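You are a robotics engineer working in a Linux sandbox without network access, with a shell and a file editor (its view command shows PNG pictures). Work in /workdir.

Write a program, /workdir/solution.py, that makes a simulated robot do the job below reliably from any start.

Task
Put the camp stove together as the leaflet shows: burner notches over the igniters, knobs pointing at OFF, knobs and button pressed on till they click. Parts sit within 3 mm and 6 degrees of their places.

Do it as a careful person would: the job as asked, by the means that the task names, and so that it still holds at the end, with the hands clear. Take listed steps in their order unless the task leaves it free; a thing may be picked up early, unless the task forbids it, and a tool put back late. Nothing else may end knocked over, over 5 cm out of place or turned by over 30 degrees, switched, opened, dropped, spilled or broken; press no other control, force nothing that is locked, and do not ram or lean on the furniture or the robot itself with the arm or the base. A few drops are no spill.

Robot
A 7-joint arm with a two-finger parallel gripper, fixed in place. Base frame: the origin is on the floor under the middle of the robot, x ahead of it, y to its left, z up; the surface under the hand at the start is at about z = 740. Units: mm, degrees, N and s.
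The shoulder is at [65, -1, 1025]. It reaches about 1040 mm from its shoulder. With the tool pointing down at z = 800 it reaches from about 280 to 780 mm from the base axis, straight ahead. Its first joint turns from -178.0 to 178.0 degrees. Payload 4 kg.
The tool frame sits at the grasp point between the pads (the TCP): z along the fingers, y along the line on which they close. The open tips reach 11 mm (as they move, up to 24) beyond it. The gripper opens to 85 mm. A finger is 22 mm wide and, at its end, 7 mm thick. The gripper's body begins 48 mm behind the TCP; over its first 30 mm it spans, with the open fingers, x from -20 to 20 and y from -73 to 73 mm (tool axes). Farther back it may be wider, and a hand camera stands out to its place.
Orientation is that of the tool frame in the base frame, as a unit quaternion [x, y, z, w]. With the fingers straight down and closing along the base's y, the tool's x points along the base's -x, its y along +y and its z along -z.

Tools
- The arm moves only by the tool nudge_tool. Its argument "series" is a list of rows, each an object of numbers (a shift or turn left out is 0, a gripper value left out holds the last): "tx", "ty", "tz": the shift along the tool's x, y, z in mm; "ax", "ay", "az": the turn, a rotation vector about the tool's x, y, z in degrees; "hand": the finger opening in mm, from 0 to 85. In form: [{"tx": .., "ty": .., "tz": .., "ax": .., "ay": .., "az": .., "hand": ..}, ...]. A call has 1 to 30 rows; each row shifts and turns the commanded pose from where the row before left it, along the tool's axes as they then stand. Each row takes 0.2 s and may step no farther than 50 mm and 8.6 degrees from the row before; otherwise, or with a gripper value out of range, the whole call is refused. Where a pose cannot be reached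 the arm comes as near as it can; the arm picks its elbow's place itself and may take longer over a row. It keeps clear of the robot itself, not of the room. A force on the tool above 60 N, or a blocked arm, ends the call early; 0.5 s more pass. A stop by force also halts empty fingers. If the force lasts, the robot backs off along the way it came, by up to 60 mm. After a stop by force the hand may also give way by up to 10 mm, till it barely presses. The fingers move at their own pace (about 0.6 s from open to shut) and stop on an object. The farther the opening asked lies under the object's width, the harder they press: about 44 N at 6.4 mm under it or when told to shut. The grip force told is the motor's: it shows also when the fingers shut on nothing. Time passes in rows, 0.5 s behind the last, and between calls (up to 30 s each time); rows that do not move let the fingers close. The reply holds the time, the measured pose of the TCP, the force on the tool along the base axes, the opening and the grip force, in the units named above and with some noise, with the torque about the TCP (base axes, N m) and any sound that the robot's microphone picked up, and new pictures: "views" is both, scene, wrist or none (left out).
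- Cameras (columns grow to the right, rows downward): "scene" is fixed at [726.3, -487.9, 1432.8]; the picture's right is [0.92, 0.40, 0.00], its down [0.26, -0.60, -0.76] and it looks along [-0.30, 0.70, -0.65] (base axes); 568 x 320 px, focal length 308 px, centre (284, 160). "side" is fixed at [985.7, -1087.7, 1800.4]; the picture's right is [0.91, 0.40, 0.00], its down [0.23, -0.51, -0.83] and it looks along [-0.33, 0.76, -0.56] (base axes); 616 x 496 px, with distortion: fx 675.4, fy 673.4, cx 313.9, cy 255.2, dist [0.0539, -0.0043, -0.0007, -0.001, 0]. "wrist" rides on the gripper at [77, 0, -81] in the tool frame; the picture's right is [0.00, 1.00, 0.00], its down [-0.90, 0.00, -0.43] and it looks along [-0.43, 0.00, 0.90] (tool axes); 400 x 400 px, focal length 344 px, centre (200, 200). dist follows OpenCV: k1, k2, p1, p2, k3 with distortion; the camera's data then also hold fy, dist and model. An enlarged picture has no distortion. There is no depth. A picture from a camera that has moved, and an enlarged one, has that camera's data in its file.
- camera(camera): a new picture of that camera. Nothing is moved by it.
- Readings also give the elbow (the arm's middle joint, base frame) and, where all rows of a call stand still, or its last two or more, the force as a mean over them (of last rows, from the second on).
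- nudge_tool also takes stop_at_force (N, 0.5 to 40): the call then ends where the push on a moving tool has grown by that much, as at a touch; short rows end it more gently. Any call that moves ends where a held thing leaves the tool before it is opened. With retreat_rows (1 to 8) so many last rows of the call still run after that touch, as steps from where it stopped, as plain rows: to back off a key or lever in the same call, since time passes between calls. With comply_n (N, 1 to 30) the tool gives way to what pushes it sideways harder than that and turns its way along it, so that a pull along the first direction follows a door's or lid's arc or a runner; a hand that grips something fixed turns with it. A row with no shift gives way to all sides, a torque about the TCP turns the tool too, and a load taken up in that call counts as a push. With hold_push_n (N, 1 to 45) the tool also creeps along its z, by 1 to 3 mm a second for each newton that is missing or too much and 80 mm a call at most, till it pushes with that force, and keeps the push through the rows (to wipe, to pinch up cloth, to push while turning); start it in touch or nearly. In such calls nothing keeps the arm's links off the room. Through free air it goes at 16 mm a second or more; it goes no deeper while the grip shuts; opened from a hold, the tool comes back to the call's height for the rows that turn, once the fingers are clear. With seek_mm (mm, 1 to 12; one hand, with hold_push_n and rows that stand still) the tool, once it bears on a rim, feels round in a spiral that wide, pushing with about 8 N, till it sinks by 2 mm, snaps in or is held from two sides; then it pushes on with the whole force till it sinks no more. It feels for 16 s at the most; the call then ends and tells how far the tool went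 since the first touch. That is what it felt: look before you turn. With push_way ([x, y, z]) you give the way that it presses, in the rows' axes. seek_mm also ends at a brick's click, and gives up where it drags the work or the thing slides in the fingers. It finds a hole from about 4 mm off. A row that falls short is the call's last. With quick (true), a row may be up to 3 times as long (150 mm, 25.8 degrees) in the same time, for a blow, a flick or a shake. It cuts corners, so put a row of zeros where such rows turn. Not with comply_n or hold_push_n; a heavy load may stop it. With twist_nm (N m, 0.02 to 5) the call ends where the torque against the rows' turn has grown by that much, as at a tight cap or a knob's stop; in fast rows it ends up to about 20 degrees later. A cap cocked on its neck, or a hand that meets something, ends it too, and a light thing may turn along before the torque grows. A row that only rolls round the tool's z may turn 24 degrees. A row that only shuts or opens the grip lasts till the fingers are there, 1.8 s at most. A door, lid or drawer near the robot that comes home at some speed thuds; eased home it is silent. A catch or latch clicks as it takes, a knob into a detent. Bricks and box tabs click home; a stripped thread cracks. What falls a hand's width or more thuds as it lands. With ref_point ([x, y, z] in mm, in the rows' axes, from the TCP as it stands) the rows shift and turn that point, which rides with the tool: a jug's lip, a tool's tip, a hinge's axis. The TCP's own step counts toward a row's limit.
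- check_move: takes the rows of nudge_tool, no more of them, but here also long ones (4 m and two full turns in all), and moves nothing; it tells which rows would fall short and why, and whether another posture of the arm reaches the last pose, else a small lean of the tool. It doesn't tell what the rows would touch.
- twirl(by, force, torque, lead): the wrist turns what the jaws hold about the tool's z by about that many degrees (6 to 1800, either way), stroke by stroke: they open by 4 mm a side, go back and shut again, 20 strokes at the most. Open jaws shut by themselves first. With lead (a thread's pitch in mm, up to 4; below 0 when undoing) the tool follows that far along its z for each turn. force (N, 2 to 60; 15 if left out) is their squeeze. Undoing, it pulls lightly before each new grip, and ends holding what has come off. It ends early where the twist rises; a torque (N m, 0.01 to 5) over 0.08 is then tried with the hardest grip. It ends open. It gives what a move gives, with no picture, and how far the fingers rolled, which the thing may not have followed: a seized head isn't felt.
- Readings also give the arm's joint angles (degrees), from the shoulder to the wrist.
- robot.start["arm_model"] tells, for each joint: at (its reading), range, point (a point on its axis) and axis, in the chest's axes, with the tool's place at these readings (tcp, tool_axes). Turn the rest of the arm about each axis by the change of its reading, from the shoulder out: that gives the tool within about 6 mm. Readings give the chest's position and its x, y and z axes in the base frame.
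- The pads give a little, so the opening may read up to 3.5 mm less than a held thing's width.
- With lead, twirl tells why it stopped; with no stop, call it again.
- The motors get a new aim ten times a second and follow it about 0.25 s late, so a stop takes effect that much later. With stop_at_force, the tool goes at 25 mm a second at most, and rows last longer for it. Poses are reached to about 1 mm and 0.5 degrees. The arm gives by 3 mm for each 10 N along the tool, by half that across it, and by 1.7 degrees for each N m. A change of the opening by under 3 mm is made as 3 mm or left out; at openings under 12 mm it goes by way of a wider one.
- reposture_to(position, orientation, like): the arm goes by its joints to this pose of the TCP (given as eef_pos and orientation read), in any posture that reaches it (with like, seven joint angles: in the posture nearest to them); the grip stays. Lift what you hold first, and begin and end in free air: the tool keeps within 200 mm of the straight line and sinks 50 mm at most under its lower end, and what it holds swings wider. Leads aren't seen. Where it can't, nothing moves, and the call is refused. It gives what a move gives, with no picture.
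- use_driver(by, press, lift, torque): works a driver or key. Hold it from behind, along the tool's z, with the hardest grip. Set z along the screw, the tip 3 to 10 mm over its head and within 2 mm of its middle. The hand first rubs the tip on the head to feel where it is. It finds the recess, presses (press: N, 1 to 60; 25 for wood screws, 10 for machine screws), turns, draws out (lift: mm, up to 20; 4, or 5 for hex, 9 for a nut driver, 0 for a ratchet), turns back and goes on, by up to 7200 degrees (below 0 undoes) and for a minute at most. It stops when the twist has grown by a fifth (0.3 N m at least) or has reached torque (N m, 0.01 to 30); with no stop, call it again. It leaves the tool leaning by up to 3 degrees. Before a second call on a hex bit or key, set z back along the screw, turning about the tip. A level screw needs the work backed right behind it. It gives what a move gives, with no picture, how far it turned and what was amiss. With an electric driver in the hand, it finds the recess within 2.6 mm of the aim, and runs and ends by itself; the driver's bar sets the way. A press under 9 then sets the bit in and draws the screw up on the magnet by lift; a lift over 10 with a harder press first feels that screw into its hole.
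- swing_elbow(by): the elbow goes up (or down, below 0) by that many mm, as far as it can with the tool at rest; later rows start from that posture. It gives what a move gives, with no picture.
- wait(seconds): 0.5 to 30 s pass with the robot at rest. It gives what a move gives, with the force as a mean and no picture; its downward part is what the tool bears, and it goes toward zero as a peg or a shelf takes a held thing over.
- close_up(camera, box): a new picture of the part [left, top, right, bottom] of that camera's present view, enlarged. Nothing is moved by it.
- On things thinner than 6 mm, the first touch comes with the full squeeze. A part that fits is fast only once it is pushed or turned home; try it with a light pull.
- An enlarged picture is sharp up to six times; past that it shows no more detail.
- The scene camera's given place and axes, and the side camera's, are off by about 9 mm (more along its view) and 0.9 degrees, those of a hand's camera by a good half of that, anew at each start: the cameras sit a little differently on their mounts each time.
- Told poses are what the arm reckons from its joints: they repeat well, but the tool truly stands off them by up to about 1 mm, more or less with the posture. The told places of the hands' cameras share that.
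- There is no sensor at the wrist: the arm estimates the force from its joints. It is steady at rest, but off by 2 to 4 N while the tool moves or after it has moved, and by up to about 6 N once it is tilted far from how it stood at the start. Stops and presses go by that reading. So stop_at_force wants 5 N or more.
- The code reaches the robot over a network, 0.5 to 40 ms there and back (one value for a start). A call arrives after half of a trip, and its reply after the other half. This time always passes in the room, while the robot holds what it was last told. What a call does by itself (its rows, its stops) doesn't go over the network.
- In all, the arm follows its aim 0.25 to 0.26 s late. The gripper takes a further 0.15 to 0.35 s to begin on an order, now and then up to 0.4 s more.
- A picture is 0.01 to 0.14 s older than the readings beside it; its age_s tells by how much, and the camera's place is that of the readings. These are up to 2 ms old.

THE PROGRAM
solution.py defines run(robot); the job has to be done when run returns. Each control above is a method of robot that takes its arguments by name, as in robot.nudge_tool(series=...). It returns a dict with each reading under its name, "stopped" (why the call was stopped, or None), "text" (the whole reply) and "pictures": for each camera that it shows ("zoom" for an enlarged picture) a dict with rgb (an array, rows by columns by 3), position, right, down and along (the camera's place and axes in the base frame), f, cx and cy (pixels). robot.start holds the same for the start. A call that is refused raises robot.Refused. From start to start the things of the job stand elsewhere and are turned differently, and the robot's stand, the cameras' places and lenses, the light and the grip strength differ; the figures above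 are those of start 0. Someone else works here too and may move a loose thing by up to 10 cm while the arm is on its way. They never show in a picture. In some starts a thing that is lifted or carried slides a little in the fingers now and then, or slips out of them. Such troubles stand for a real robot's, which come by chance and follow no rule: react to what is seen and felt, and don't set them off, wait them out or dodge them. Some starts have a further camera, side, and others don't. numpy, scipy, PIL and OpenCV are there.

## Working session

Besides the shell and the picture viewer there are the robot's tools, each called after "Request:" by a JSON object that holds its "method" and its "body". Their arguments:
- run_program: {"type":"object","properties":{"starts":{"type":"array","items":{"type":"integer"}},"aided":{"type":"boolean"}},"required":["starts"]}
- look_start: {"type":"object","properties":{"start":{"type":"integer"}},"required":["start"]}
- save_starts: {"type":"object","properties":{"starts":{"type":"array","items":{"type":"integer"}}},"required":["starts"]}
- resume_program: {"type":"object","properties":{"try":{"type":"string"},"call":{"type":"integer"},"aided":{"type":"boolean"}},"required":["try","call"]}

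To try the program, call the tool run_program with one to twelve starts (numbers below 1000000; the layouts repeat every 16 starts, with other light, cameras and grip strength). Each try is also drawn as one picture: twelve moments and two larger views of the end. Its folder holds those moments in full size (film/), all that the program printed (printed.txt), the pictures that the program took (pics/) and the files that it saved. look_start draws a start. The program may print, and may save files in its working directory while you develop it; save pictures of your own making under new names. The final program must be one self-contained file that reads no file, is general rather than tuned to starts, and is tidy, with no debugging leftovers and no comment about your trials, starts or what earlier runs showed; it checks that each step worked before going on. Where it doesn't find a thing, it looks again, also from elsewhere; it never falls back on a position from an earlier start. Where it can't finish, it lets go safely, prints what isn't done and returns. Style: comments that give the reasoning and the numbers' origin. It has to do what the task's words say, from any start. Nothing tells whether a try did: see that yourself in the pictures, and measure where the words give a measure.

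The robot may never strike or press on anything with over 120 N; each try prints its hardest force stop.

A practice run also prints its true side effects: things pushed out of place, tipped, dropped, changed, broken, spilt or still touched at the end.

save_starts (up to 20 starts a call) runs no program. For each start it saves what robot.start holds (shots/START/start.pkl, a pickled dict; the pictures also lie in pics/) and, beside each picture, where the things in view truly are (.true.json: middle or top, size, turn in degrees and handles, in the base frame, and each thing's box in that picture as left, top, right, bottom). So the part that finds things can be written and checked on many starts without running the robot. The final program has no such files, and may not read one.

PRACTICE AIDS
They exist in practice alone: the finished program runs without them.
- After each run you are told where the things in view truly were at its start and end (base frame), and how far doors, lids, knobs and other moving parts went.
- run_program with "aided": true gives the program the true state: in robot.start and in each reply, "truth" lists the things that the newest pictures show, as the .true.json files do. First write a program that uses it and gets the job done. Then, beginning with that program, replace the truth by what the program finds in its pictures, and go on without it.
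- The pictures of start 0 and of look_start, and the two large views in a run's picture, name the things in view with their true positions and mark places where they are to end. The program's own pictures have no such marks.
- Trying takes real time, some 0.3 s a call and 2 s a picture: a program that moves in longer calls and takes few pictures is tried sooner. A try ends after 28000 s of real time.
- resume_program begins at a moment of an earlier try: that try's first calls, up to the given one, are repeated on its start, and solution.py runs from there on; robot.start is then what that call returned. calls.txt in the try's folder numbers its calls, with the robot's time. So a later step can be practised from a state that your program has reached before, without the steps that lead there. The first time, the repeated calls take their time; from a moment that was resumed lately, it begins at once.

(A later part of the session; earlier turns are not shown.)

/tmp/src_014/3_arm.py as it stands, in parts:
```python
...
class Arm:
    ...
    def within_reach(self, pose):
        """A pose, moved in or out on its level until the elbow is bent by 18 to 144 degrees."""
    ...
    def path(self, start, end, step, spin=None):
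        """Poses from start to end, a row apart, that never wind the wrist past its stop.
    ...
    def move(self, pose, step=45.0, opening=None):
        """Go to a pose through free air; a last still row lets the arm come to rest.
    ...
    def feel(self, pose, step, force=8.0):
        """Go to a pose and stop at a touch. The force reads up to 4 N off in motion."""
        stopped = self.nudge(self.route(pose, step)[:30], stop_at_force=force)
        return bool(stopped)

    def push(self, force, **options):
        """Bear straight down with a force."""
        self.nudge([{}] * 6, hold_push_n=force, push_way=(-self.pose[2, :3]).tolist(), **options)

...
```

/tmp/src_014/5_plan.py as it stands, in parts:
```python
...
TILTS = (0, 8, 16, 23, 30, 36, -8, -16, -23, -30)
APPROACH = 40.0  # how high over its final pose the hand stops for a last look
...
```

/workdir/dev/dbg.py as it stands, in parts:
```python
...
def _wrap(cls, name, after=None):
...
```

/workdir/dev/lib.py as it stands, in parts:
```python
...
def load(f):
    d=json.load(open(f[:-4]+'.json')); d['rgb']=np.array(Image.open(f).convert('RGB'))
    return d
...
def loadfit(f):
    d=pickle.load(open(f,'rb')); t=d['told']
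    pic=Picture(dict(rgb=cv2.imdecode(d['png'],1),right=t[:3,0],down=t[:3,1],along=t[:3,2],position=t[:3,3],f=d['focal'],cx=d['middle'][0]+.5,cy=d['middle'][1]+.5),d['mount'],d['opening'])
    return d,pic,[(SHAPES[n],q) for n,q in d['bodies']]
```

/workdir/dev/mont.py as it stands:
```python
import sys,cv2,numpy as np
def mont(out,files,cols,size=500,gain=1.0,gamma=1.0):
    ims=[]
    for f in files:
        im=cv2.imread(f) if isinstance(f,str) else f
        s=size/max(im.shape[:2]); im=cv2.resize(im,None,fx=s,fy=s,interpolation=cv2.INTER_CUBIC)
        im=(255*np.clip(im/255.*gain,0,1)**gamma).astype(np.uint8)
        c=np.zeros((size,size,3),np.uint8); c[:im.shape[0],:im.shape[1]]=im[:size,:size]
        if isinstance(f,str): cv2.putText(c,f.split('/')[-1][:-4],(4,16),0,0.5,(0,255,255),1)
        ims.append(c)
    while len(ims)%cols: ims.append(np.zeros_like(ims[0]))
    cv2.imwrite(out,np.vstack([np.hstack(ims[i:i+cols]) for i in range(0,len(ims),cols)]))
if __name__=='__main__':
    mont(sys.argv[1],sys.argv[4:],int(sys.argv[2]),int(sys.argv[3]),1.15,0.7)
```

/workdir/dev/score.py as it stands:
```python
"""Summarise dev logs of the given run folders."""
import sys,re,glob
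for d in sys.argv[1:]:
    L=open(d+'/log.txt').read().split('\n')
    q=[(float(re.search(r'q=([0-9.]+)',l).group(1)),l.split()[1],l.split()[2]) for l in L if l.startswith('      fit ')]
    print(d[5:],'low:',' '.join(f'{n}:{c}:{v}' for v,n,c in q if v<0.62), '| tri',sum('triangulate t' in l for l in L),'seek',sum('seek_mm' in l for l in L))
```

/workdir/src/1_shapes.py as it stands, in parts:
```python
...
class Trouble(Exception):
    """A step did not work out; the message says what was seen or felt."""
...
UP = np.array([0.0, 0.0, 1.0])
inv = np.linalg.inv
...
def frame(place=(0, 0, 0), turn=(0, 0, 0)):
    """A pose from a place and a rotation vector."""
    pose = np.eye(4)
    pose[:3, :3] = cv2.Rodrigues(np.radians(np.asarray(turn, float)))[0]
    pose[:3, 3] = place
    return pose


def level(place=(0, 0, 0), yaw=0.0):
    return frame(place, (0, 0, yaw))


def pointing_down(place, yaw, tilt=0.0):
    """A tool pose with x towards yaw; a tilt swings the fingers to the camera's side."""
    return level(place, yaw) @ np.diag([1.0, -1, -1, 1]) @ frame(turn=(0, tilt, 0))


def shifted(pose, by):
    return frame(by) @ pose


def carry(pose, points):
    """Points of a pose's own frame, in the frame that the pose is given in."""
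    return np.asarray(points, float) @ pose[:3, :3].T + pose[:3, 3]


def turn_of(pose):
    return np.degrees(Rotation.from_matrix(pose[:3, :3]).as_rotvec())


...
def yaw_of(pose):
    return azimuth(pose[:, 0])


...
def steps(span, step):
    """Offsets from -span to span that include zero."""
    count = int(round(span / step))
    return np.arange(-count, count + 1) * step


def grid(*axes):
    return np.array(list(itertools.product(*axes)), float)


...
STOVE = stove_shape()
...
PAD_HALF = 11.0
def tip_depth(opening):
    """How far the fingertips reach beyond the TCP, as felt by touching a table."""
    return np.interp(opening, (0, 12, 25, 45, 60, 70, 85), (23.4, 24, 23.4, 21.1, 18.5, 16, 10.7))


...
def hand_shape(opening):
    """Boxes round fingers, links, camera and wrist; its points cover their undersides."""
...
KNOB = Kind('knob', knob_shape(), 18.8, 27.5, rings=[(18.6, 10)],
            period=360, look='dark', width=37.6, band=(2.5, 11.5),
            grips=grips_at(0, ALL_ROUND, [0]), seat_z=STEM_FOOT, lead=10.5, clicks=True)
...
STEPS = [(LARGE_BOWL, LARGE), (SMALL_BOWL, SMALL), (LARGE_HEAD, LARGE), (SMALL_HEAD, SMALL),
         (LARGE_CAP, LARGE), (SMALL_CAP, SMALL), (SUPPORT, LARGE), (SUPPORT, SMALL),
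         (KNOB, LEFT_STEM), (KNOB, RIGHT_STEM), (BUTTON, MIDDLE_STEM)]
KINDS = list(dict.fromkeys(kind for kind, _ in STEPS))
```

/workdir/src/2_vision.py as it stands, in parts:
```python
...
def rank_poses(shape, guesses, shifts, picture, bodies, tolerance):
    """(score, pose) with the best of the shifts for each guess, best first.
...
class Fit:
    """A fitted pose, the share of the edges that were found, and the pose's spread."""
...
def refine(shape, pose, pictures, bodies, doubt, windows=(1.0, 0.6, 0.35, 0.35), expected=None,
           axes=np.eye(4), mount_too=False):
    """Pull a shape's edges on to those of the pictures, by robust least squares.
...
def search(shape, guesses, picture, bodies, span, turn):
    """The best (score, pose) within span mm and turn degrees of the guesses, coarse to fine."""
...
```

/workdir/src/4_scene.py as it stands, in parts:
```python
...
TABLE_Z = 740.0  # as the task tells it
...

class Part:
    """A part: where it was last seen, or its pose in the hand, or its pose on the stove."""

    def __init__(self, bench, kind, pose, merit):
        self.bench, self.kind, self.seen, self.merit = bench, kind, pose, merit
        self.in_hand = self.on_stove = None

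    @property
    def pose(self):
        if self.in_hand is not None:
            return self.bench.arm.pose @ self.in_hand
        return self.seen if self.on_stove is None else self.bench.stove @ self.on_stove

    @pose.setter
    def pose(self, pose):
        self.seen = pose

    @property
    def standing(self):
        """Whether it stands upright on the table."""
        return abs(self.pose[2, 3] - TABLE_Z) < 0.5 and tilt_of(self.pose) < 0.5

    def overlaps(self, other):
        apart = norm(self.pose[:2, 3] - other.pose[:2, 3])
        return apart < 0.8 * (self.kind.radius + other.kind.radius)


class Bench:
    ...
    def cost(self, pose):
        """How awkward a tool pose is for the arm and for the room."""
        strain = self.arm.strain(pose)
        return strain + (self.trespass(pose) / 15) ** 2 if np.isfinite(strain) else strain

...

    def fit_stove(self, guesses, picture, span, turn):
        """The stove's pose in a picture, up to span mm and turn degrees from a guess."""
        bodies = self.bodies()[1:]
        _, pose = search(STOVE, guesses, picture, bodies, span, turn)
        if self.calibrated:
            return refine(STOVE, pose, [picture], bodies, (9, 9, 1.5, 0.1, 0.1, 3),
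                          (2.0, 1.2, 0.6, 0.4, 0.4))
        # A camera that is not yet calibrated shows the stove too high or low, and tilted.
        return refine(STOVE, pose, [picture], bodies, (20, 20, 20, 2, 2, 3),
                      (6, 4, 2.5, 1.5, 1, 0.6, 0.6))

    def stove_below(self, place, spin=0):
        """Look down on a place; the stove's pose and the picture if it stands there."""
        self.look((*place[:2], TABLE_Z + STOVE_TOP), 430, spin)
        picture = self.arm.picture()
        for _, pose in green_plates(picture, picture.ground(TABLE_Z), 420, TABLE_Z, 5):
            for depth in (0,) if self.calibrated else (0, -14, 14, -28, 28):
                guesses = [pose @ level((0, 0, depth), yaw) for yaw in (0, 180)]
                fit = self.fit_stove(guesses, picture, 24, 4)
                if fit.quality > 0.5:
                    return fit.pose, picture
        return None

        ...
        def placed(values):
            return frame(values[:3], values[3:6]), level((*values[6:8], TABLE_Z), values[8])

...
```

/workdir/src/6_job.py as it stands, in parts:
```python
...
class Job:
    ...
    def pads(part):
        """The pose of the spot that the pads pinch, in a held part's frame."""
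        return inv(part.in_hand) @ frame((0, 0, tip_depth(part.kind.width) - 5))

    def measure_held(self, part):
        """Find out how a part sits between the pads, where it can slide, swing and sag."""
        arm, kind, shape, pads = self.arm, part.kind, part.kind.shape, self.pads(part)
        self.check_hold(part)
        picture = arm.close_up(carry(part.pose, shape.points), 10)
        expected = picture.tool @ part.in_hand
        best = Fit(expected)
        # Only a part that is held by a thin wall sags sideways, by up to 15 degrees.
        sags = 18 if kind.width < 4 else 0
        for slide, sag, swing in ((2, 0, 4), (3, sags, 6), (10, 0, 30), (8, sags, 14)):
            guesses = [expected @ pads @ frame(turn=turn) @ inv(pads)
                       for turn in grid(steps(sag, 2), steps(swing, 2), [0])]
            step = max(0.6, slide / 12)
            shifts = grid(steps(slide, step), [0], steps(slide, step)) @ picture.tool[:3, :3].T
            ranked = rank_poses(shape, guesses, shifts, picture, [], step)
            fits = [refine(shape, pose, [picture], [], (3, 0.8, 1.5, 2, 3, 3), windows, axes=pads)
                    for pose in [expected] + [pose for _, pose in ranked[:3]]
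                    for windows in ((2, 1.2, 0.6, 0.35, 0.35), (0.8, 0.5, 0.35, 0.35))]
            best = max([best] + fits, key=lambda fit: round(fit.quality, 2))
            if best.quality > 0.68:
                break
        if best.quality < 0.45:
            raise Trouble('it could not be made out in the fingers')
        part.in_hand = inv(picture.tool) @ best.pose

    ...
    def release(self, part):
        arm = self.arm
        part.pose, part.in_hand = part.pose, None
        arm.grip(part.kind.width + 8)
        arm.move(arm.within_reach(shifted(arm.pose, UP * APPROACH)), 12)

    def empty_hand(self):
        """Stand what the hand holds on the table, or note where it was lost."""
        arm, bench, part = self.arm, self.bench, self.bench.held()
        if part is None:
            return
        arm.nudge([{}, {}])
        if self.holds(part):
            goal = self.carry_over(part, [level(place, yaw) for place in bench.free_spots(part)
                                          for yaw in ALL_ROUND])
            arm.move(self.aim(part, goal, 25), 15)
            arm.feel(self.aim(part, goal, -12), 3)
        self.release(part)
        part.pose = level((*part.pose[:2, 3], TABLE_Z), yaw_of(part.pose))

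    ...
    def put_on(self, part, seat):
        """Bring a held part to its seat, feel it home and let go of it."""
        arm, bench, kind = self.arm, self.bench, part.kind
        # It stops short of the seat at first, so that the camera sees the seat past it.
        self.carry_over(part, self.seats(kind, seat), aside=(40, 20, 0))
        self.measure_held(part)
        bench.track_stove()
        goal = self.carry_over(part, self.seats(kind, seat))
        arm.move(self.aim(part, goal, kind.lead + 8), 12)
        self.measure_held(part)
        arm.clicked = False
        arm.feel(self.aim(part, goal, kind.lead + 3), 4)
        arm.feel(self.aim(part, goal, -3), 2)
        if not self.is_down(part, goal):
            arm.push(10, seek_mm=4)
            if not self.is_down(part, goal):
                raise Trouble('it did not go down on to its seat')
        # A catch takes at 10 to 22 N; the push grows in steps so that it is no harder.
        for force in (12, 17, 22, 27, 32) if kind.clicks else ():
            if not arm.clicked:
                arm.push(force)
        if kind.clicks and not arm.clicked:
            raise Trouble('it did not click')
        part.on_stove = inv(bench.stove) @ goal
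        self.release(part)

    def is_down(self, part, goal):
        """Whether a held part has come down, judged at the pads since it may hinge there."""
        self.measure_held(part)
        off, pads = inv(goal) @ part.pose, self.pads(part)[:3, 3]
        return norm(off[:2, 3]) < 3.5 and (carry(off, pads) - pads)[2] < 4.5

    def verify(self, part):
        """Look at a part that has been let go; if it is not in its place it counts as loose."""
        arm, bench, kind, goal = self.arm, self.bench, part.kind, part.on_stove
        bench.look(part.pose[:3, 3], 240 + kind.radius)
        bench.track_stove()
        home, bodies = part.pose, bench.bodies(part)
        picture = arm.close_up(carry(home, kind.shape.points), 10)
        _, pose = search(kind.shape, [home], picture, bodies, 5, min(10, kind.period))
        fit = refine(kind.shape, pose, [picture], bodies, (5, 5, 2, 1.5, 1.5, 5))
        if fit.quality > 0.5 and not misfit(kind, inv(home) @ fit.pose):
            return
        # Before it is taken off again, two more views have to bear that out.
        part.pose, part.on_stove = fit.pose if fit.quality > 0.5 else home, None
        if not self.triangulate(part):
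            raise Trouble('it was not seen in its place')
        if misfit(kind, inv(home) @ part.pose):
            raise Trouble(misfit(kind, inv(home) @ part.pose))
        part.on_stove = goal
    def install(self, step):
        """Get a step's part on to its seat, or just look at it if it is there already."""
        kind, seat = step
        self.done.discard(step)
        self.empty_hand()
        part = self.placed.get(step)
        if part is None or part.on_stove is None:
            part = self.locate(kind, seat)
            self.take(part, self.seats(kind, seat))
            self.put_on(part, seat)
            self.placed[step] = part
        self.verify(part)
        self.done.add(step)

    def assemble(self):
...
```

View /workdir/runs/019_start31/fit_092_inspect.jpg

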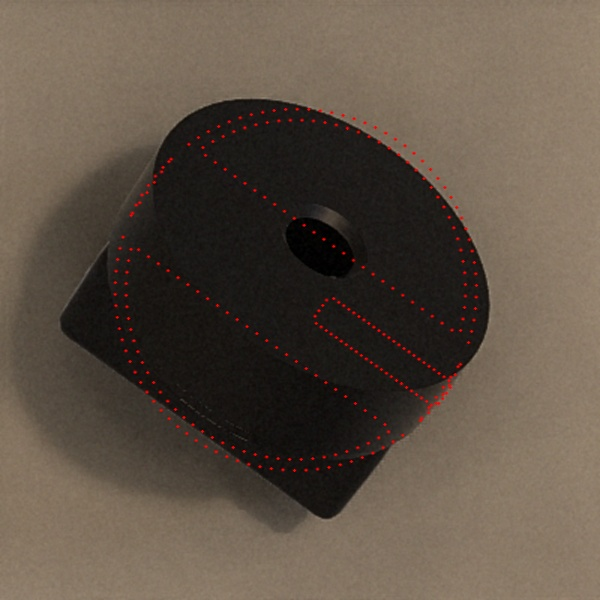

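```bash
cd /workdir && awk '/===== small drip/{f=1} /===== large burner/{f=0} f' runs/019_start28/log.txt | cut -c1-200 | head -24; echo ......; awk '/===== knob/{f=1} f' runs/019_start28/log.txt | cut -c1-260 | head -32; echo .....;  awk '/===== large burner/{f=1} f' runs/019_start30/log.txt | cut -c1-200 | head -20
```

```text
  locate t=96.4 ===== small drip bowl [581.54 102.74 740.  ] [ 0.   -0.   -0.04]
      fit 14 inspect q=0.78 n=372 (0.78 0.78) spread=[0.04 0.04 0.01 0.01 0.01 5.  ]
  inspect t=106.6 True [582.28 101.8  740.  ] [ 0.   -0.   -0.04]
      nudge t=109.3 {'stop_at_force': 8.0} pos=[543.0, 141.6, 782.6] F=[0.8, -0.9, 1.4] w=16.0 gf=0.0 stopped=None [] 
      nudge t=110.8 {} pos=[543.0, 141.5, 782.6] F=[1.0, -1.1, 1.3] w=0.0 gf=30.5 stopped=None [] 
  !! take t=110.8: the fingers stood at 0.0 mm, not at its width
      nudge t=113.3 {} pos=[543.0, 141.5, 782.6] F=[0.9, -1.0, 1.3] w=10.7 gf=0.1 stopped=None [] 
  release t=114.8 
      nudge t=120.6 {} pos=[597.7, 47.9, 964.9] F=[0.5, 0.0, 1.1] w=85.3 gf=0.0 stopped=None [] 
      fit 15 inspect q=0.93 n=582 (0.93 0.93) spread=[0.04 0.04 0.01 0.01 0.01 5.  ]
  inspect t=120.6 True [626.19  62.74 740.  ] [ 0.    0.   -0.04]
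  locate t=120.6 ===== small drip bowl [626.19  62.74 740.  ] [ 0.    0.   -0.04]
      fit 16 inspect q=0.59 n=363 (0.59 0.59 0.59 0.59) spread=[0.04 0.05 0.01 0.01 0.01 5.  ]
  inspect t=128.6 True [627.29  61.65 740.  ] [-0.    0.   -0.05]
      nudge t=131.4 {'stop_at_force': 8.0} pos=[587.9, 101.8, 783.3] F=[1.4, -1.5, 1.8] w=16.4 gf=0.0 stopped=None [] 
      nudge t=133.1 {} pos=[587.9, 102.0, 783.8] F=[2.7, -0.4, 1.7] w=3.1 gf=34.1 stopped=None [] 
  take t=133.1 tilt -0 q=[-3.8, 50.9, -26.1, 85.1, 26.5, 50.4, 13.9]
  carry_over t=138.2 q=[35.2, 51.0, -28.3, 62.3, 23.2, 71.7, -15.2]
      fit 17 measure_held q=0.68 n=227 (0.64 0.67 0.63 0.68 0.62 0.61 0.60 0.64) spread=[2.1  0.05 0.23 0.12 0.11 2.14]
  measure_held t=138.2 change [ 0.45 -0.99 -0.41] [ 1.23  0.25 -0.19] F=[0.6, -1.6, -0.2] w=3.1
      fit 18 fit_stove q=0.71 n=146 (0.71) spread=[0.08 0.12 0.1  0.09 0.07 0.04]
  carry_over t=139.8 q=[38.3, 57.1, -26.9, 48.6, 23.8, 79.1, -12.5]
      fit 19 measure_held q=0.63 n=226 (0.61 0.61 0.61 0.61 0.58 0.57 0.61 0.63 0.61 0.61 0.61 0.61 0.59 0.59 0.58 0.57 0.61 0.61 0.61 0.61 0.58 0.58 0.42 0.41 0.61 0.61 0.61 0.61 0.60 0.59 0.58 0.58)
  measure_held t=140.9 change [ 0.11 -0.15 -0.11] [ 0.14  0.08 -0.09] F=[-0.1, -0.3, -1.1] w=3.1
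......
  locate t=384.5 ===== knob [ 86.81 631.12 740.  ] [  0.     0.   -11.76]
      fit 72 inspect q=0.72 n=259 (0.72 0.72) spread=[0.02 0.02 0.01 0.01 0.01 0.13]
  inspect t=392.2 True [ 86.4  631.68 740.  ] [ -0.     0.   -11.69]
      nudge t=395.7 {'stop_at_force': 8.0} pos=[87.1, 632.4, 764.1] F=[0.0, 0.7, 1.4] w=52.1 gf=0.0 stopped=None [] 
      nudge t=397.2 {} pos=[87.0, 632.4, 764.4] F=[0.8, 0.3, -0.2] w=36.8 gf=38.9 stopped=None [] 
  take t=397.2 tilt 0 q=[88.5, 59.8, 2.4, 61.2, -2.2, 59.1, -98.1]
  carry_over t=401.6 q=[73.2, 40.0, 10.1, 77.3, -7.2, 63.5, -106.2]
      fit 73 measure_held q=0.90 n=221 (0.56 0.43 0.90 0.88 0.90 0.87 0.88 0.64) spread=[0.05 0.03 0.08 0.15 0.16 0.22]
  measure_held t=401.6 change [ 0.72 -0.93 -2.12] [-0.09  3.86  0.49] F=[0.2, 0.6, 0.6] w=36.8
      fit 74 fit_stove q=0.73 n=99 (0.73) spread=[0.16 0.16 0.35 0.09 0.1  0.06]
  carry_over t=403.0 q=[66.0, 37.5, 7.9, 82.5, -10.3, 59.5, -98.2]
      fit 75 measure_held q=0.79 n=221 (0.76 0.79 0.77 0.77 0.76 0.77 0.77 0.77) spread=[0.05 0.04 0.08 0.17 0.17 0.22]
  measure_held t=404.6 change [-0.12 -0.    0.28] [-0.05  0.09 -0.38] F=[-0.3, -1.0, -0.2] w=36.8
      nudge t=405.7 {'stop_at_force': 8.0} pos=[296.9, 480.8, 849.5] F=[0.7, -0.5, 0.1] w=36.8 gf=39.2 stopped=None [] 
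      nudge t=408.0 {'stop_at_force': 8.0} pos=[296.8, 481.1, 836.6] F=[-1.0, -0.4, 4.0] w=36.8 gf=39.2 stopped=None [] 
      fit 76 measure_held q=0.85 n=221 (0.84 0.85 0.84 0.84 0.84 0.85 0.84 0.84) spread=[0.05 0.04 0.08 0.18 0.17 0.22]
  measure_held t=408.0 change [ 0.07 -0.19 -0.  ] [0.51 0.11 0.55] F=[-1.0, -0.4, 4.0] w=36.8
  is_down t=408.0 True part in goal [-0.35  0.48  0.65] [ 0.56  0.01 -0.66]
      nudge t=409.9 {'hold_push_n': 12, 'push_way': [0.07240835888995079, 0.00303177358754907, 0.9973704617201062]} pos=[296.7, 481.5, 835.5] F=[-2.7, -2.9, 11.5] w=36.8 gf=39.4 stopped=None [] 
      nudge t=411.6 {'hold_push_n': 17, 'push_way': [0.07315652871690913, 0.00488470612719441, 0.9973085089139384]} pos=[296.8, 481.1, 834.7] F=[-3.0, -3.8, 17.1] w=36.8 gf=38.4 stopped=None [('heard', 'snap')] 
      nudge t=413.4 {} pos=[296.7, 481.2, 834.7] F=[-0.1, -0.7, -0.3] w=46.0 gf=0.2 stopped=None [] 
  release t=415.9 
  put_on t=415.9 stove change [0.16 0.78 0.29] [ 0.02  0.   -0.11]
      fit 77 fit_stove q=0.80 n=175 (0.80) spread=[0.11 0.14 0.27 0.1  0.09 0.04]
      fit 78 verify q=0.95 n=279 (0.95) spread=[0.03 0.04 0.16 0.16 0.08 0.09]
  verify t=418.6 [-0.55 -0.33  0.8 ] [0.18 0.07 0.07] stove change [0.12 0.09 0.71] [ 0.01 -0.09 -0.09]
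      fit 79 inspect q=0.97 n=286 (0.97 0.97) spread=[0.01 0.02 0.01 0.01 0.01 0.08]
  inspect t=422.2 True [683.7  145.82 740.  ] [  0.     0.   146.88]
  locate t=422.2 ===== knob [683.7  145.82 740.  ] [  0.     0.   146.88]
      fit 80 inspect q=0.83 n=281 (0.83 0.83) spread=[0.02 0.02 0.01 0.01 0.01 0.12]
  inspect t=428.7 True [684.32 146.46 740.01] [ -0.     0.   146.12]
      nudge t=432.2 {'stop_at_force': 8.0} pos=[683.6, 146.2, 764.5] F=[0.9, -0.7, 0.3] w=52.1 gf=0.0 stopped=None [] 
.....
  locate t=137.6 ===== large burner head [106.39 510.31 740.  ] [ -0.     0.   -74.48]
      fit 22 inspect q=0.93 n=356 (0.93 0.93) spread=[0.02 0.02 0.01 0.01 0.01 0.08]
  inspect t=151.1 True [106.76 510.11 740.01] [  0.    -0.   -74.24]
      nudge t=154.2 {'stop_at_force': 8.0} pos=[106.1, 510.5, 761.7] F=[-0.4, 0.4, 0.6] w=71.9 gf=0.1 stopped=None [] 
      nudge t=156.2 {} pos=[106.8, 510.5, 761.7] F=[-0.9, 0.4, 0.7] w=57.1 gf=27.7 stopped=None [] 
  take t=156.2 tilt -0 q=[83.5, 47.2, -2.0, 92.5, 2.6, 40.2, 64.0]
  carry_over t=160.6 q=[50.0, 49.8, -12.2, 64.6, 9.8, 66.5, 124.1]
      fit 23 measure_held q=0.77 n=348 (0.77 0.77 0.77 0.77 0.77 0.76 0.77 0.77) spread=[0.05 0.02 0.05 0.11 0.09 0.11]
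  measure_held t=160.6 change [ 0.25 -0.15 -0.66] [ 0.05 -0.11  0.4 ] F=[0.7, 0.8, 0.2] w=57.1
      fit 24 fit_stove q=0.43 n=192 (0.43) spread=[0.19 0.43 0.24 0.09 0.09 0.22]
      fit 25 fit_stove q=0.74 n=694 (0.74) spread=[0.11 0.14 0.27 0.09 0.08 0.04]
  !! put_on t=166.9: the stove was not where it had been seen
  carry_over t=172.1 q=[86.2, 37.6, 2.2, 88.3, -1.4, 54.1, -38.1]
      nudge t=176.8 {'stop_at_force': 8.0} pos=[106.6, 510.5, 761.4] F=[-0.1, 0.7, 0.8] w=57.1 gf=27.4 stopped=stopped in row 12: the force on the tool changed by as much as was asked; the commanded p
      nudge t=178.4 {} pos=[107.1, 509.8, 761.7] F=[0.2, 1.0, 0.6] w=66.7 gf=0.1 stopped=None [] 
  release t=179.9 
      fit 26 inspect q=0.95 n=272 (0.95 0.95) spread=[0.02 0.02 0.01 0.01 0.01 0.08]
  inspect t=183.6 True [106.62 510.33 740.  ] [ -0.     0.   179.68]
  locate t=183.6 ===== large burner head [106.62 510.33 740.  ] [ -0.     0.   179.68]
      fit 27 inspect q=0.73 n=355 (0.73 0.73) spread=[0.02 0.02 0.01 0.01 0.01 0.08]
```

```bash
cd /workdir && awk '/===== knob/{n++} n>=2' runs/019_start28/log.txt | cut -c1-330 | sed -n 6,24p; ls runs/019_start28/fit_08[1-6]*jpg; python dev/mont.py /tmp/m.png 3 500 runs/019_start30/fit_024*.jpg runs/019_start28/fit_084*.jpg runs/019_start28/fit_085*.jpg; python dev/score.py runs/019_*
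```

```text
  take t=433.9 tilt -0 q=[19.3, 61.1, 14.9, 59.3, -15.0, 61.3, -83.5]
  carry_over t=441.2 q=[20.9, 35.5, -26.5, 90.1, 17.1, 58.5, 38.9]
      fit 81 measure_held q=0.66 n=268 (0.62 0.57 0.59 0.65 0.61 0.64 0.53 0.53 0.62 0.57 0.59 0.65 0.61 0.64 0.53 0.53 0.62 0.57 0.61 0.65 0.61 0.59 0.61 0.61 0.62 0.57 0.60 0.66 0.61 0.63 0.48 0.51) spread=[0.06 0.02 0.08 0.15 0.13 0.25]
  measure_held t=441.2 change [ 0.72  0.21 -1.45] [ 0.67  1.01 -1.64] F=[2.0, -0.2, -1.2] w=36.8
      fit 82 fit_stove q=0.86 n=108 (0.86) spread=[0.12 0.15 0.34 0.09 0.08 0.06]
  carry_over t=443.2 q=[27.4, 38.3, -24.6, 84.7, 18.6, 61.5, 33.1]
      fit 83 measure_held q=0.64 n=269 (0.63 0.61 0.63 0.61 0.52 0.57 0.62 0.62 0.63 0.61 0.63 0.61 0.52 0.57 0.62 0.62 0.63 0.61 0.63 0.61 0.52 0.57 0.64 0.60 0.63 0.61 0.63 0.61 0.52 0.57 0.64 0.60) spread=[0.07 0.02 0.09 0.14 0.12 0.25]
  measure_held t=444.8 change [ 0.49 -0.05 -0.69] [ 1.48  0.64 -2.7 ] F=[1.1, -0.7, 0.2] w=36.8
      nudge t=446.5 {'stop_at_force': 8.0} pos=[444.8, 337.9, 849.3] F=[1.2, 1.8, 0.9] w=36.8 gf=35.6 stopped=None [] 
      nudge t=448.9 {'stop_at_force': 8.0} pos=[444.6, 338.3, 839.7] F=[-0.3, -0.2, 1.7] w=36.8 gf=35.7 stopped=stopped in row 9: the force on the tool changed by as much as was asked; the commanded pose now lies on the ro [('stopped in row 9', "the force on the tool changed by as much as was asked; the commanded pose now lies o
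      fit 84 measure_held q=0.58 n=268 (0.57 0.56 0.57 0.56 0.56 0.58 0.56 0.55 0.57 0.56 0.57 0.56 0.56 0.58 0.56 0.55 0.57 0.56 0.57 0.56 0.57 0.55 0.57 0.55 0.57 0.56 0.57 0.56 0.57 0.58 0.57 0.55) spread=[0.08 0.03 0.1  0.15 0.13 0.26]
  measure_held t=448.9 change [ 0.22  0.11 -0.34] [-0.73  0.03 -0.01] F=[-0.3, -0.2, 1.7] w=36.8
  is_down t=448.9 False part in goal [-0.28  1.    4.62] [ 0.64 -0.32  0.22]
      nudge t=457.7 {'hold_push_n': 10, 'push_way': [0.02316096198144035, -0.03594321931968087, 0.9990854091743265], 'seek_mm': 4} pos=[444.1, 338.0, 839.7] F=[1.9, -0.6, 3.3] w=36.8 gf=35.2 stopped=stopped in row 6: it sank and bears again, or is held from two sides; the commanded pose is now the measured o [('the tool went sin
      fit 85 measure_held q=0.60 n=267 (0.60 0.55 0.60 0.55 0.59 0.56 0.56 0.55 0.60 0.55 0.60 0.55 0.59 0.56 0.56 0.55 0.60 0.55 0.58 0.55 0.60 0.57 0.56 0.56 0.60 0.55 0.60 0.55 0.58 0.55 0.54 0.55) spread=[0.07 0.03 0.09 0.14 0.13 0.21]
  measure_held t=457.7 change [ 0.19 -0.04 -0.28] [ 0.83  0.23 -1.18] F=[1.9, -0.6, 3.3] w=36.8
  is_down t=457.7 False part in goal [-0.58  0.86  4.91] [1.02 0.41 1.24]
  !! put_on t=457.7: it did not go down on to its seat
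  carry_over t=462.6 q=[9.8, 39.4, -25.9, 83.8, 21.6, 60.1, 58.1]
runs/019_start28/fit_081_measure_held.jpg
runs/019_start28/fit_082_fit_stove.jpg
runs/019_start28/fit_083_measure_held.jpg
runs/019_start28/fit_084_measure_held.jpg
runs/019_start28/fit_085_measure_held.jpg
runs/019_start28/fit_086_inspect.jpg
019_start20 low:  | tri 0 seek 0
019_start23 low: 8:fit_stove:0.61 15:measure_held:0.53 17:measure_held:0.57 18:measure_held:0.54 49:measure_held:0.61 50:measure_held:0.53 95:fit_stove:0.6 | tri 0 seek 2
019_start24 low:  | tri 0 seek 1
019_start25 low: 14:inspect:0.08 | tri 0 seek 0
019_start26 low:  | tri 0 seek 0
019_start27 low:  | tri 0 seek 1
019_start28 low: 16:inspect:0.59 20:measure_held:0.54 42:fit_stove:0.6 84:measure_held:0.58 85:measure_held:0.6 | tri 0 seek 2
019_start29 low: 54:inspect:0.06 | tri 0 seek 0
019_start30 low: 24:fit_stove:0.43 29:fit_stove:0.45 100:fit_stove:0.61 | tri 0 seek 0
019_start31 low: 30:inspect:0.09 92:inspect:0.37 | tri 0 seek 1
019_start32 low:  | tri 0 seek 0
019_start33 low:  | tri 0 seek 2
```

View /tmp/m.png

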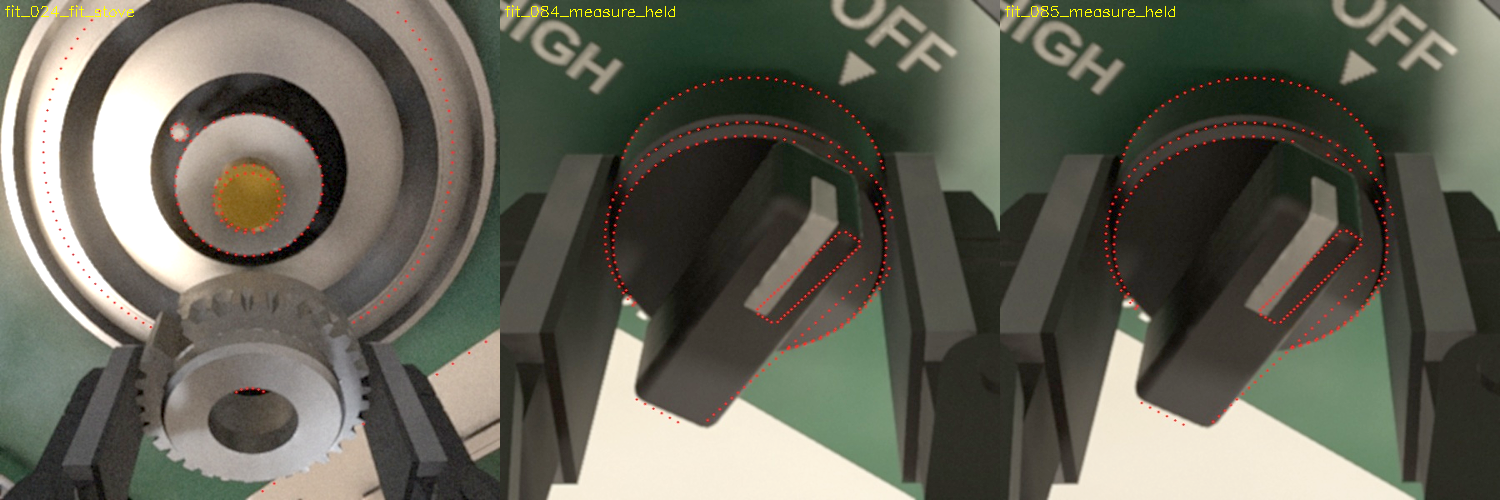

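```bash
cd /workdir && cat > dev/q7.py <<'EOF'
import sys; sys.path.insert(0,'/workdir/dev')
from lib import *
np.set_printoptions(precision=2,suppress=True,linewidth=200)
d,pic,b=loadfit('/workdir/runs/019_start30/fit_024.pkl')
for n,q in d['bodies']: print(n,(inv(d['pose'])@q)[:3,3])
print(d['pose'][:3,3],turn_of(d['pose']))
for n in (81,83,84):
    d,pic,b=loadfit(f'/workdir/runs/019_start28/fit_{n:03d}.pkl')
    out=[]
    for yaw in range(-14,15,2):
        r=rank_poses(KNOB.shape,[d['pose']@level(yaw=yaw)],grid(steps(2,.6),[0],steps(2,.6))@pic.tool[:3,:3].T,pic,[],.6)[0]
        f=refine(KNOB.shape,r[1],[pic],[],(3,0.8,1.5,2,3,3),(0.8,.5,.35,.35))
        out.append('%d:%.2f/%.2f(%.1f)'%(yaw,r[0],f.quality,yaw_of(inv(d['pose'])@f.pose)))
    print(' '.join(out))
EOF
python dev/q7.py
```

```text
pan support [-369.29  136.22   -1.41]
large burner head [-75.    63.66 100.93]
small flame cap [  -4.37 -208.87   -2.77]
small burner head [ 124.53 -208.8    -2.98]
pan support [379.33  63.94  -2.75]
knob [ 333.77 -104.89   -3.07]
large drip bowl [-103.19   34.94   50.85]
small drip bowl [102.81  35.6   50.81]
igniter button [ 523.33 -163.12   -3.5 ]
large flame cap [-179.37 -202.43   -2.48]
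knob [-297.03  -30.03   -1.9 ]
[416.5  403.47 742.3 ] [ -0.16  -0.04 -39.27]
-14:0.64/0.59(-12.0) -12:0.65/0.58(-10.7) -10:0.66/0.65(-9.3) -8:0.66/0.65(-9.0) -6:0.67/0.62(-5.9) -4:0.68/0.62(-2.5) -2:0.71/0.62(0.1) 0:0.73/0.63(-0.1) 2:0.73/0.64(0.2) 4:0.71/0.61(2.2) 6:0.70/0.69(11.0) 8:0.72/0.80(11.5) 10:0.79/0.75(11.5) 12:0.85/0.73(11.5) 14:0.86/0.74(11.5)
-14:0.64/0.60(-13.9) -12:0.65/0.61(-11.0) -10:0.66/0.61(-10.3) -8:0.67/0.64(-10.4) -6:0.68/0.60(-7.6) -4:0.69/0.61(-2.4) -2:0.71/0.64(-0.1) 0:0.73/0.63(0.2) 2:0.73/0.64(0.0) 4:0.68/0.60(1.3) 6:0.64/0.64(7.7) 8:0.64/0.71(8.5) 10:0.69/0.72(10.4) 12:0.76/0.73(10.4) 14:0.77/0.73(10.3)
-14:0.60/0.54(-13.0) -12:0.61/0.56(-9.6) -10:0.62/0.55(-9.6) -8:0.63/0.55(-9.3) -6:0.64/0.58(-7.1) -4:0.65/0.56(-2.7) -2:0.67/0.57(-0.2) 0:0.69/0.56(0.1) 2:0.67/0.57(0.1) 4:0.62/0.55(1.2) 6:0.61/0.67(7.4) 8:0.68/0.66(7.4) 10:0.73/0.65(7.4) 12:0.76/0.64(10.3) 14:0.74/0.67(10.3)
```

```bash
cd /workdir && python - <<'EOF'
p='src/4_scene.py'; s=open(p).read()
a=s.index('    def fit_stove(self'); b=s.index('    def stove_below(')
s=s[:a]+'''    def fit_stove(self, guesses, picture, span, turn):
        """The stove's pose in a picture, up to span mm and turn degrees from a guess."""
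        def bodies(stove):
            return [(part.kind.shape, part.pose if part.on_stove is None else stove @ part.on_stove)
                    for part in self.parts]

        _, pose = search(STOVE, guesses, picture, bodies(self.stove), span, turn)
        if not self.calibrated:  # the stove then seems too high or too low, and tilted
            return refine(STOVE, pose, [picture], [], (20, 20, 20, 2, 2, 3),
                          (6, 4, 2.5, 1.5, 1, 0.6, 0.6))
        fit, expected = Fit(pose), on_table(pose)
        for window in (2.0, 1.2, 0.6, 0.4, 0.4):
            fit = refine(STOVE, fit.pose, [picture], bodies(fit.pose), (9, 9, 1, 0.1, 0.1, 3),
                         [window], expected)
        return fit

'''+s[b:]
s=s.replace('''class Part:
''','''def on_table(pose):
    """The upright pose on the table that lies under a pose."""
    return level((*pose[:2, 3], TABLE_Z), yaw_of(pose))


class Part:
''')
open(p,'w').write(s)

p='src/6_job.py'; s=open(p).read()
s=s.replace("part.pose = level((*part.pose[:2, 3], TABLE_Z), yaw_of(part.pose))","part.pose = on_table(part.pose)")
a=s.index('        # Only a part that is held by a thin wall'); b=s.index('            step = max(0.6, slide / 12)')
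s=s[:a]+'''        # A part that is held by a thin wall sags sideways; a disc rolls between the pads.
        sags, rolls = 18 * (kind.width < 4), 24 * (kind.period == 360)
        for slide, sag, swing, roll in ((2, 0, 4, rolls), (3, sags, 6, 0), (10, 0, 30, 0),
                                        (8, sags, 14, rolls)):
            guesses = [expected @ pads @ frame(turn=(x, y, 0)) @ inv(pads) @ level(yaw=z)
                       for x, y, z in grid(steps(sag, 2), steps(swing, 2), steps(roll, 3))]
'''+s[b:]
a=s.index('        # A catch takes at 10 to 22 N'); b=s.index('    def is_down(')
s=s[:a]+'''        part.on_stove = inv(bench.stove) @ goal
        self.release(part)

    def press(self, part):
        """Press a part on until it clicks, from above: between the pads it would slide."""
        arm, bench, kind = self.arm, self.bench, part.kind
        options = []
        for turn, tilt in grid(steps(90, 15), TILTS):
            # A tilted hand presses with the lower edge of its shut fingertips.
            pose = pointing_down((0, 0, 0), yaw_of(arm.pose) + turn, tilt)
            edge = carry(pose, (-np.sign(tilt) * PAD_HALF, 0, tip_depth(0)))
            pose = shifted(pose, carry(part.pose, UP * (kind.height + 5)) - edge)
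            options.append((bench.cost(pose) + (tilt / 12) ** 2 + abs(turn) / 60, pose))
        _, pose = min(options, key=lambda option: option[0])
        arm.move(shifted(pose, UP * 10), 15, opening=0)
        arm.feel(shifted(pose, UP * -5), 3)
        # Push fits take 30 N at most; the push grows in steps so that it is no harder.
        for force in (14, 20, 26, 32, 38):
            if not arm.clicked:
                arm.push(force)
        arm.move(arm.within_reach(shifted(pose, UP * APPROACH)), 12)
        if not arm.clicked:
            part.pose, part.on_stove = part.pose, None
            raise Trouble('it did not click')

'''+s[b:]
s=s.replace('''            self.placed[step] = part
        self.verify(part)''','''            self.placed[step] = part
        if kind.clicks and not part.clicked:
            self.press(part)
        self.verify(part)''')
s=s.replace('''        part.on_stove = inv(bench.stove) @ goal
        self.release(part)
''','''        part.on_stove, part.clicked = inv(bench.stove) @ goal, arm.clicked
        self.release(part)
''')
s=s.replace('''        arm.move(arm.within_reach(shifted(pose, UP * APPROACH)), 12)
        if not arm.clicked:
''','''        part.clicked = arm.clicked
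        arm.move(arm.within_reach(shifted(pose, UP * APPROACH)), 12)
        if not part.clicked:
''')
open(p,'w').write(s)
p='src/4_scene.py'; s=open(p).read()
s=s.replace("        self.in_hand = self.on_stove = None\n","        self.in_hand = self.on_stove = None\n        self.clicked = False\n")
open(p,'w').write(s)
EOF
cat >> dev/dbg.py <<'EOF'
_wrap(Job, 'press')
EOF
cat > dev/only_knobs.py <<'EOF'
STEPS[:] = STEPS[-3:]
EOF
sh dev/mk.sh dev/only_knobs.py
```

```text
(no output)
```

Request:
{"method": "run_program", "body": {"starts": [31,28,24,30]}}

```text
start 31: the program ran to its end; ended at 204 s after 135 calls; force stops 0; side effects: none; picture: runs/020_start31/film.png
truly, at the start (base frame, mm): camp stove middle [592.0, 446.0, 782.0], turned -49.0 degrees; large drip bowl middle [125.0, 664.0, 753.0], turned -138.0 degrees; large burner head middle [399.0, 316.0, 750.0], turned 145.0 degrees; large flame cap middle [270.0, 442.0, 746.0], turned -55.0 degrees; pan support middle [350.0, 748.0, 761.0], turned 143.0 degrees; small drip bowl middle [716.0, -12.0, 753.0], turned -10.0 degrees; small burner head middle [449.0, 250.0, 750.0], turned -18.0 degrees; small flame cap middle [676.0, 137.0, 746.0], turned -20.0 degrees; pan support middle [907.0, 162.0, 761.0], turned 45.0 degrees; stove knob middle [302.0, 575.0, 754.0], turned -146.0 degrees; stove knob middle [740.0, 183.0, 754.0], turned -93.0 degrees; igniter button middle [813.0, 91.0, 749.0], turned -65.0 degrees
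truly, at the end (base frame, mm): camp stove middle [592.0, 447.0, 782.0], turned -49.0 degrees; large drip bowl middle [125.0, 664.0, 753.0], turned -138.0 degrees; large burner head middle [399.0, 316.0, 750.0], turned 145.0 degrees; large flame cap middle [270.0, 442.0, 746.0], turned -55.0 degrees; pan support middle [350.0, 748.0, 761.0], turned 143.0 degrees; small drip bowl middle [716.0, -12.0, 753.0], turned -10.0 degrees; small burner head middle [449.0, 250.0, 750.0], turned -18.0 degrees; small flame cap middle [676.0, 137.0, 746.0], turned -20.0 degrees; pan support middle [907.0, 162.0, 761.0], turned 45.0 degrees; stove knob middle [444.0, 454.0, 827.0], turned -49.0 degrees; stove knob middle [580.0, 299.0, 827.0], turned -49.0 degrees; igniter button middle [512.0, 376.0, 822.0], turned -69.0 degrees
knob, try 1: a move was stopped: stopped in row 8: the held thing left the tool; the commanded pose is now the measured one
The stove is put together.

start 28: the program ran to its end; ended at 209 s after 124 calls; force stops 0; side effects: none; picture: runs/020_start28/film.png
truly, at the start (base frame, mm): camp stove middle [445.0, 487.0, 782.0], turned -44.0 degrees; large drip bowl middle [-25.0, 706.0, 753.0], turned -109.0 degrees; large burner head middle [156.0, 580.0, 750.0], turned -38.0 degrees; large flame cap middle [300.0, 311.0, 746.0], turned 85.0 degrees; pan support middle [230.0, 794.0, 761.0], turned 150.0 degrees; small drip bowl middle [582.0, 102.0, 753.0], turned 134.0 degrees; small burner head middle [446.0, 183.0, 750.0], turned -101.0 degrees; small flame cap middle [543.0, 214.0, 746.0], turned 112.0 degrees; pan support middle [744.0, 289.0, 761.0], turned 143.0 degrees; stove knob middle [88.0, 632.0, 754.0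], turned -12.0 degrees; stove knob middle [684.0, 145.0, 754.0], turned 147.0 degrees; igniter button middle [726.0, 113.0, 749.0], turned -59.0 degrees
truly, at the end (base frame, mm): camp stove middle [445.0, 487.0, 782.0], turned -44.0 degrees; large drip bowl middle [-25.0, 706.0, 753.0], turned -109.0 degrees; large burner head middle [156.0, 580.0, 750.0], turned -38.0 degrees; large flame cap middle [300.0, 311.0, 746.0], turned 85.0 degrees; pan support middle [230.0, 794.0, 761.0], turned 150.0 degrees; small drip bowl middle [582.0, 102.0, 753.0], turned 134.0 degrees; small burner head middle [446.0, 183.0, 750.0], turned -101.0 degrees; small flame cap middle [543.0, 214.0, 746.0], turned 112.0 degrees; pan support middle [744.0, 289.0, 761.0], turned 143.0 degrees; stove knob middle [296.0, 481.0, 827.0], turned -44.0 degrees; stove knob middle [445.0, 339.0, 827.0], turned -44.0 degrees; igniter button middle [371.0, 410.0, 822.0], turned -58.0 degrees
The stove is put together.

start 24: the program ran to its end; ended at 102 s after 59 calls; force stops 0; side effects: none; picture: runs/020_start24/film.png
truly, at the start (base frame, mm): camp stove middle [529.0, 464.0, 782.0], turned 132.0 degrees; large drip bowl middle [57.0, 682.0, 753.0], turned -148.0 degrees; large burner head middle [211.0, 476.0, 750.0], turned -71.0 degrees; large flame cap middle [273.0, 580.0, 746.0], turned -49.0 degrees; pan support middle [289.0, 787.0, 761.0], turned 43.0 degrees; small drip bowl middle [757.0, -4.0, 753.0], turned -132.0 degrees; small burner head middle [343.0, 321.0, 750.0], turned 179.0 degrees; small flame cap middle [427.0, 252.0, 746.0], turned 29.0 degrees; pan support middle [877.0, 213.0, 761.0], turned 51.0 degrees; stove knob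 middle [200.0, 628.0, 754.0], turned 2.0 degrees; stove knob middle [662.0, 184.0, 754.0], turned 58.0 degrees; igniter button middle [684.0, 61.0, 749.0], turned 118.0 degrees
truly, at the end (base frame, mm): camp stove middle [529.0, 464.0, 782.0], turned 132.0 degrees; large drip bowl middle [57.0, 682.0, 753.0], turned -148.0 degrees; large burner head middle [211.0, 476.0, 750.0], turned -71.0 degrees; large flame cap middle [273.0, 580.0, 746.0], turned -49.0 degrees; pan support middle [289.0, 787.0, 761.0], turned 43.0 degrees; small drip bowl middle [757.0, -4.0, 753.0], turned -132.0 degrees; small burner head middle [343.0, 321.0, 750.0], turned 179.0 degrees; small flame cap middle [427.0, 252.0, 746.0], turned 29.0 degrees; pan support middle [877.0, 213.0, 761.0], turned 51.0 degrees; stove knob middle [200.0, 628.0, 754.0], turned 2.0 degrees; stove knob middle [684.0, 268.0, 754.0], turned 56.0 degrees; igniter button middle [684.0, 61.0, 749.0], turned 118.0 degrees; press leaflet middle [920.0, 510.0, 873.0], turned 135.0 degrees
knob, try 1: it was no longer where it had been seen
knob, try 2: the hand could not get at it
knob, try 3: the hand could not get at it
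knob, try 4: the hand could not get at it
knob, try 5: the hand could not get at it
knob, try 6: the hand could not get at it
knob, try 7: the hand could not get at it
knob, try 8: the hand could not get at it
Given up: knob, after 8 tries.
Not put on: knob, knob, igniter button.

start 30: the program ran to its end; ended at 183 s after 120 calls; force stops 0; side effects: none; picture: runs/020_start30/film.png
truly, at the start (base frame, mm): camp stove middle [422.0, 410.0, 782.0], turned -39.0 degrees; large drip bowl middle [-45.0, 635.0, 753.0], turned -97.0 degrees; large burner head middle [106.0, 510.0, 750.0], turned -75.0 degrees; large flame cap middle [149.0, 361.0, 746.0], turned -93.0 degrees; pan support middle [216.0, 743.0, 761.0], turned -65.0 degrees; small drip bowl middle [555.0, -36.0, 753.0], turned 130.0 degrees; small burner head middle [379.0, 163.0, 750.0], turned -54.0 degrees; small flame cap middle [280.0, 244.0, 746.0], turned -75.0 degrees; pan support middle [750.0, 213.0, 761.0], turned 23.0 degrees; stove knob middle [608.0, 112.0, 754.0], turned -105.0 degrees; igniter button middle [717.0, -55.0, 749.0], turned -1.0 degrees
truly, at the end (base frame, mm): camp stove middle [422.0, 410.0, 782.0], turned -39.0 degrees; large drip bowl middle [-45.0, 635.0, 753.0], turned -97.0 degrees; large burner head middle [106.0, 510.0, 750.0], turned -75.0 degrees; large flame cap middle [149.0, 361.0, 746.0], turned -93.0 degrees; pan support middle [216.0, 743.0, 761.0], turned -65.0 degrees; small drip bowl middle [555.0, -36.0, 753.0], turned 130.0 degrees; small burner head middle [379.0, 163.0, 750.0], turned -54.0 degrees; small flame cap middle [280.0, 244.0, 746.0], turned -75.0 degrees; pan support middle [750.0, 213.0, 761.0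], turned 23.0 degrees; stove knob middle [274.0, 393.0, 827.0], turned -40.0 degrees; stove knob middle [434.0, 263.0, 827.0], turned -40.0 degrees; igniter button middle [354.0, 328.0, 822.0], turned 4.0 degrees
The stove is put together.
```

```bash
cd /workdir && grep -h -A8 "is_down t" runs/020_start31/log.txt | cut -c1-220 | head -24; grep -h "snap" runs/020_*/log.txt | sed 's/.*hold_push_n.: \([0-9]*\).*/\1/' | cut -c1-60 | tr '\n' ' '; python - <<'EOF'
import pickle
st=pickle.load(open('/workdir/shots/0/start.pkl','rb'))
print(st['arm_model']['range'])
import sys; sys.path.insert(0,'/workdir/dev')
from lib import *
print(len(hand_shape(40).points), [(k.name,len(k.shape.points)) for k in KINDS])
EOF
```

```text
  is_down t=83.3 True part in goal [-0.26  0.76  2.59] [ 0.83  0.02 -0.12]
      nudge t=85.2 {} pos=[444.6, 453.9, 836.6] F=[-0.9, 0.9, 1.7] w=46.0 gf=0.0 stopped=None [] 
  release t=86.7 
  put_on t=86.7 stove change [ 0.17 -0.   -0.78] [ 0.04 -0.02 -0.01]
      nudge t=88.1 {} pos=[443.9, 453.4, 878.2] F=[-2.0, 1.6, -0.7] w=0.0 gf=22.6 stopped=None [] 
      nudge t=89.8 {'stop_at_force': 8.0} pos=[445.5, 454.1, 865.1] F=[-1.4, 0.9, 4.3] w=0.0 gf=17.8 stopped=None [] 
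      nudge t=91.5 {'hold_push_n': 14, 'push_way': [0.0021074625790298345, -0.005619900210746227, 0.9999819874993245]} pos=[445.4, 454.1, 864.9] F=[-2.4, -2.0, 14.5] w=0.0 gf=18.1 stopped=None [] 
      nudge t=93.2 {'hold_push_n': 20, 'push_way': [0.0002258917978286729, -0.006318973211831086, 0.9999800095754133]} pos=[445.1, 453.8, 863.8] F=[-3.9, -4.0, 19.4] w=0.0 gf=17.7 stopped=None [('heard', 'snap')] 
  press t=95.6 
--
  is_down t=148.2 True part in goal [ 0.06  0.2  -0.25] [-0.49 -1.07  0.66]
      nudge t=150.4 {} pos=[580.2, 298.0, 837.5] F=[-2.4, 1.0, 0.0] w=46.0 gf=0.1 stopped=None [] 
  release t=151.9 
  put_on t=151.9 stove change [ 0.28  0.73 -0.1 ] [0.11 0.02 0.  ]
      nudge t=153.4 {} pos=[580.0, 298.7, 879.2] F=[-1.0, 0.9, 0.0] w=0.0 gf=19.5 stopped=None [] 
      nudge t=155.2 {'stop_at_force': 8.0} pos=[579.6, 298.6, 865.1] F=[-1.9, 1.0, 3.4] w=0.0 gf=17.8 stopped=None [] 
      nudge t=156.9 {'hold_push_n': 14, 'push_way': [0.0018176891751509985, -0.0008338574103829359, 0.9999980003419415]} pos=[580.0, 298.9, 864.8] F=[-5.4, -1.6, 14.9] w=0.0 gf=18.4 stopped=None [] 
      nudge t=158.6 {'hold_push_n': 20, 'push_way': [-5.1063431317233625e-17, -1.1131093301526467e-16, 1.0]} pos=[579.8, 299.0, 864.1] F=[-6.9, -1.3, 19.6] w=0.0 gf=17.4 stopped=None [('heard', 'snap')] 
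  press t=161.0 
--
  is_down t=188.7 True part in goal [0.54 0.17 1.09] [-0.18 -0.07 -0.  ]
      nudge t=190.7 {} pos=[508.3, 375.4, 843.5] F=[-2.0, 0.8, -0.4] w=27.9 gf=0.1 stopped=None [] 
  release t=193.1 
  put_on t=193.1 stove change [ 0.48 -0.11  0.18] [ 0.09 -0.02 -0.  ]
20 20 14 20 20 10 20 20 14 [[-175.0, 175.0], [-126.0, 126.0], [-175.0, 175.0], [2.0, 145.0], [-175.0, 175.0], [-117.0, 117.0], [-175.0, 175.0]]
409 [('large drip bowl', 700), ('small drip bowl', 582), ('large burner head', 484), ('small burner head', 366), ('large flame cap', 295), ('small flame cap', 293), ('pan support', 1138), ('knob', 408), ('igniter button', 280)]
```

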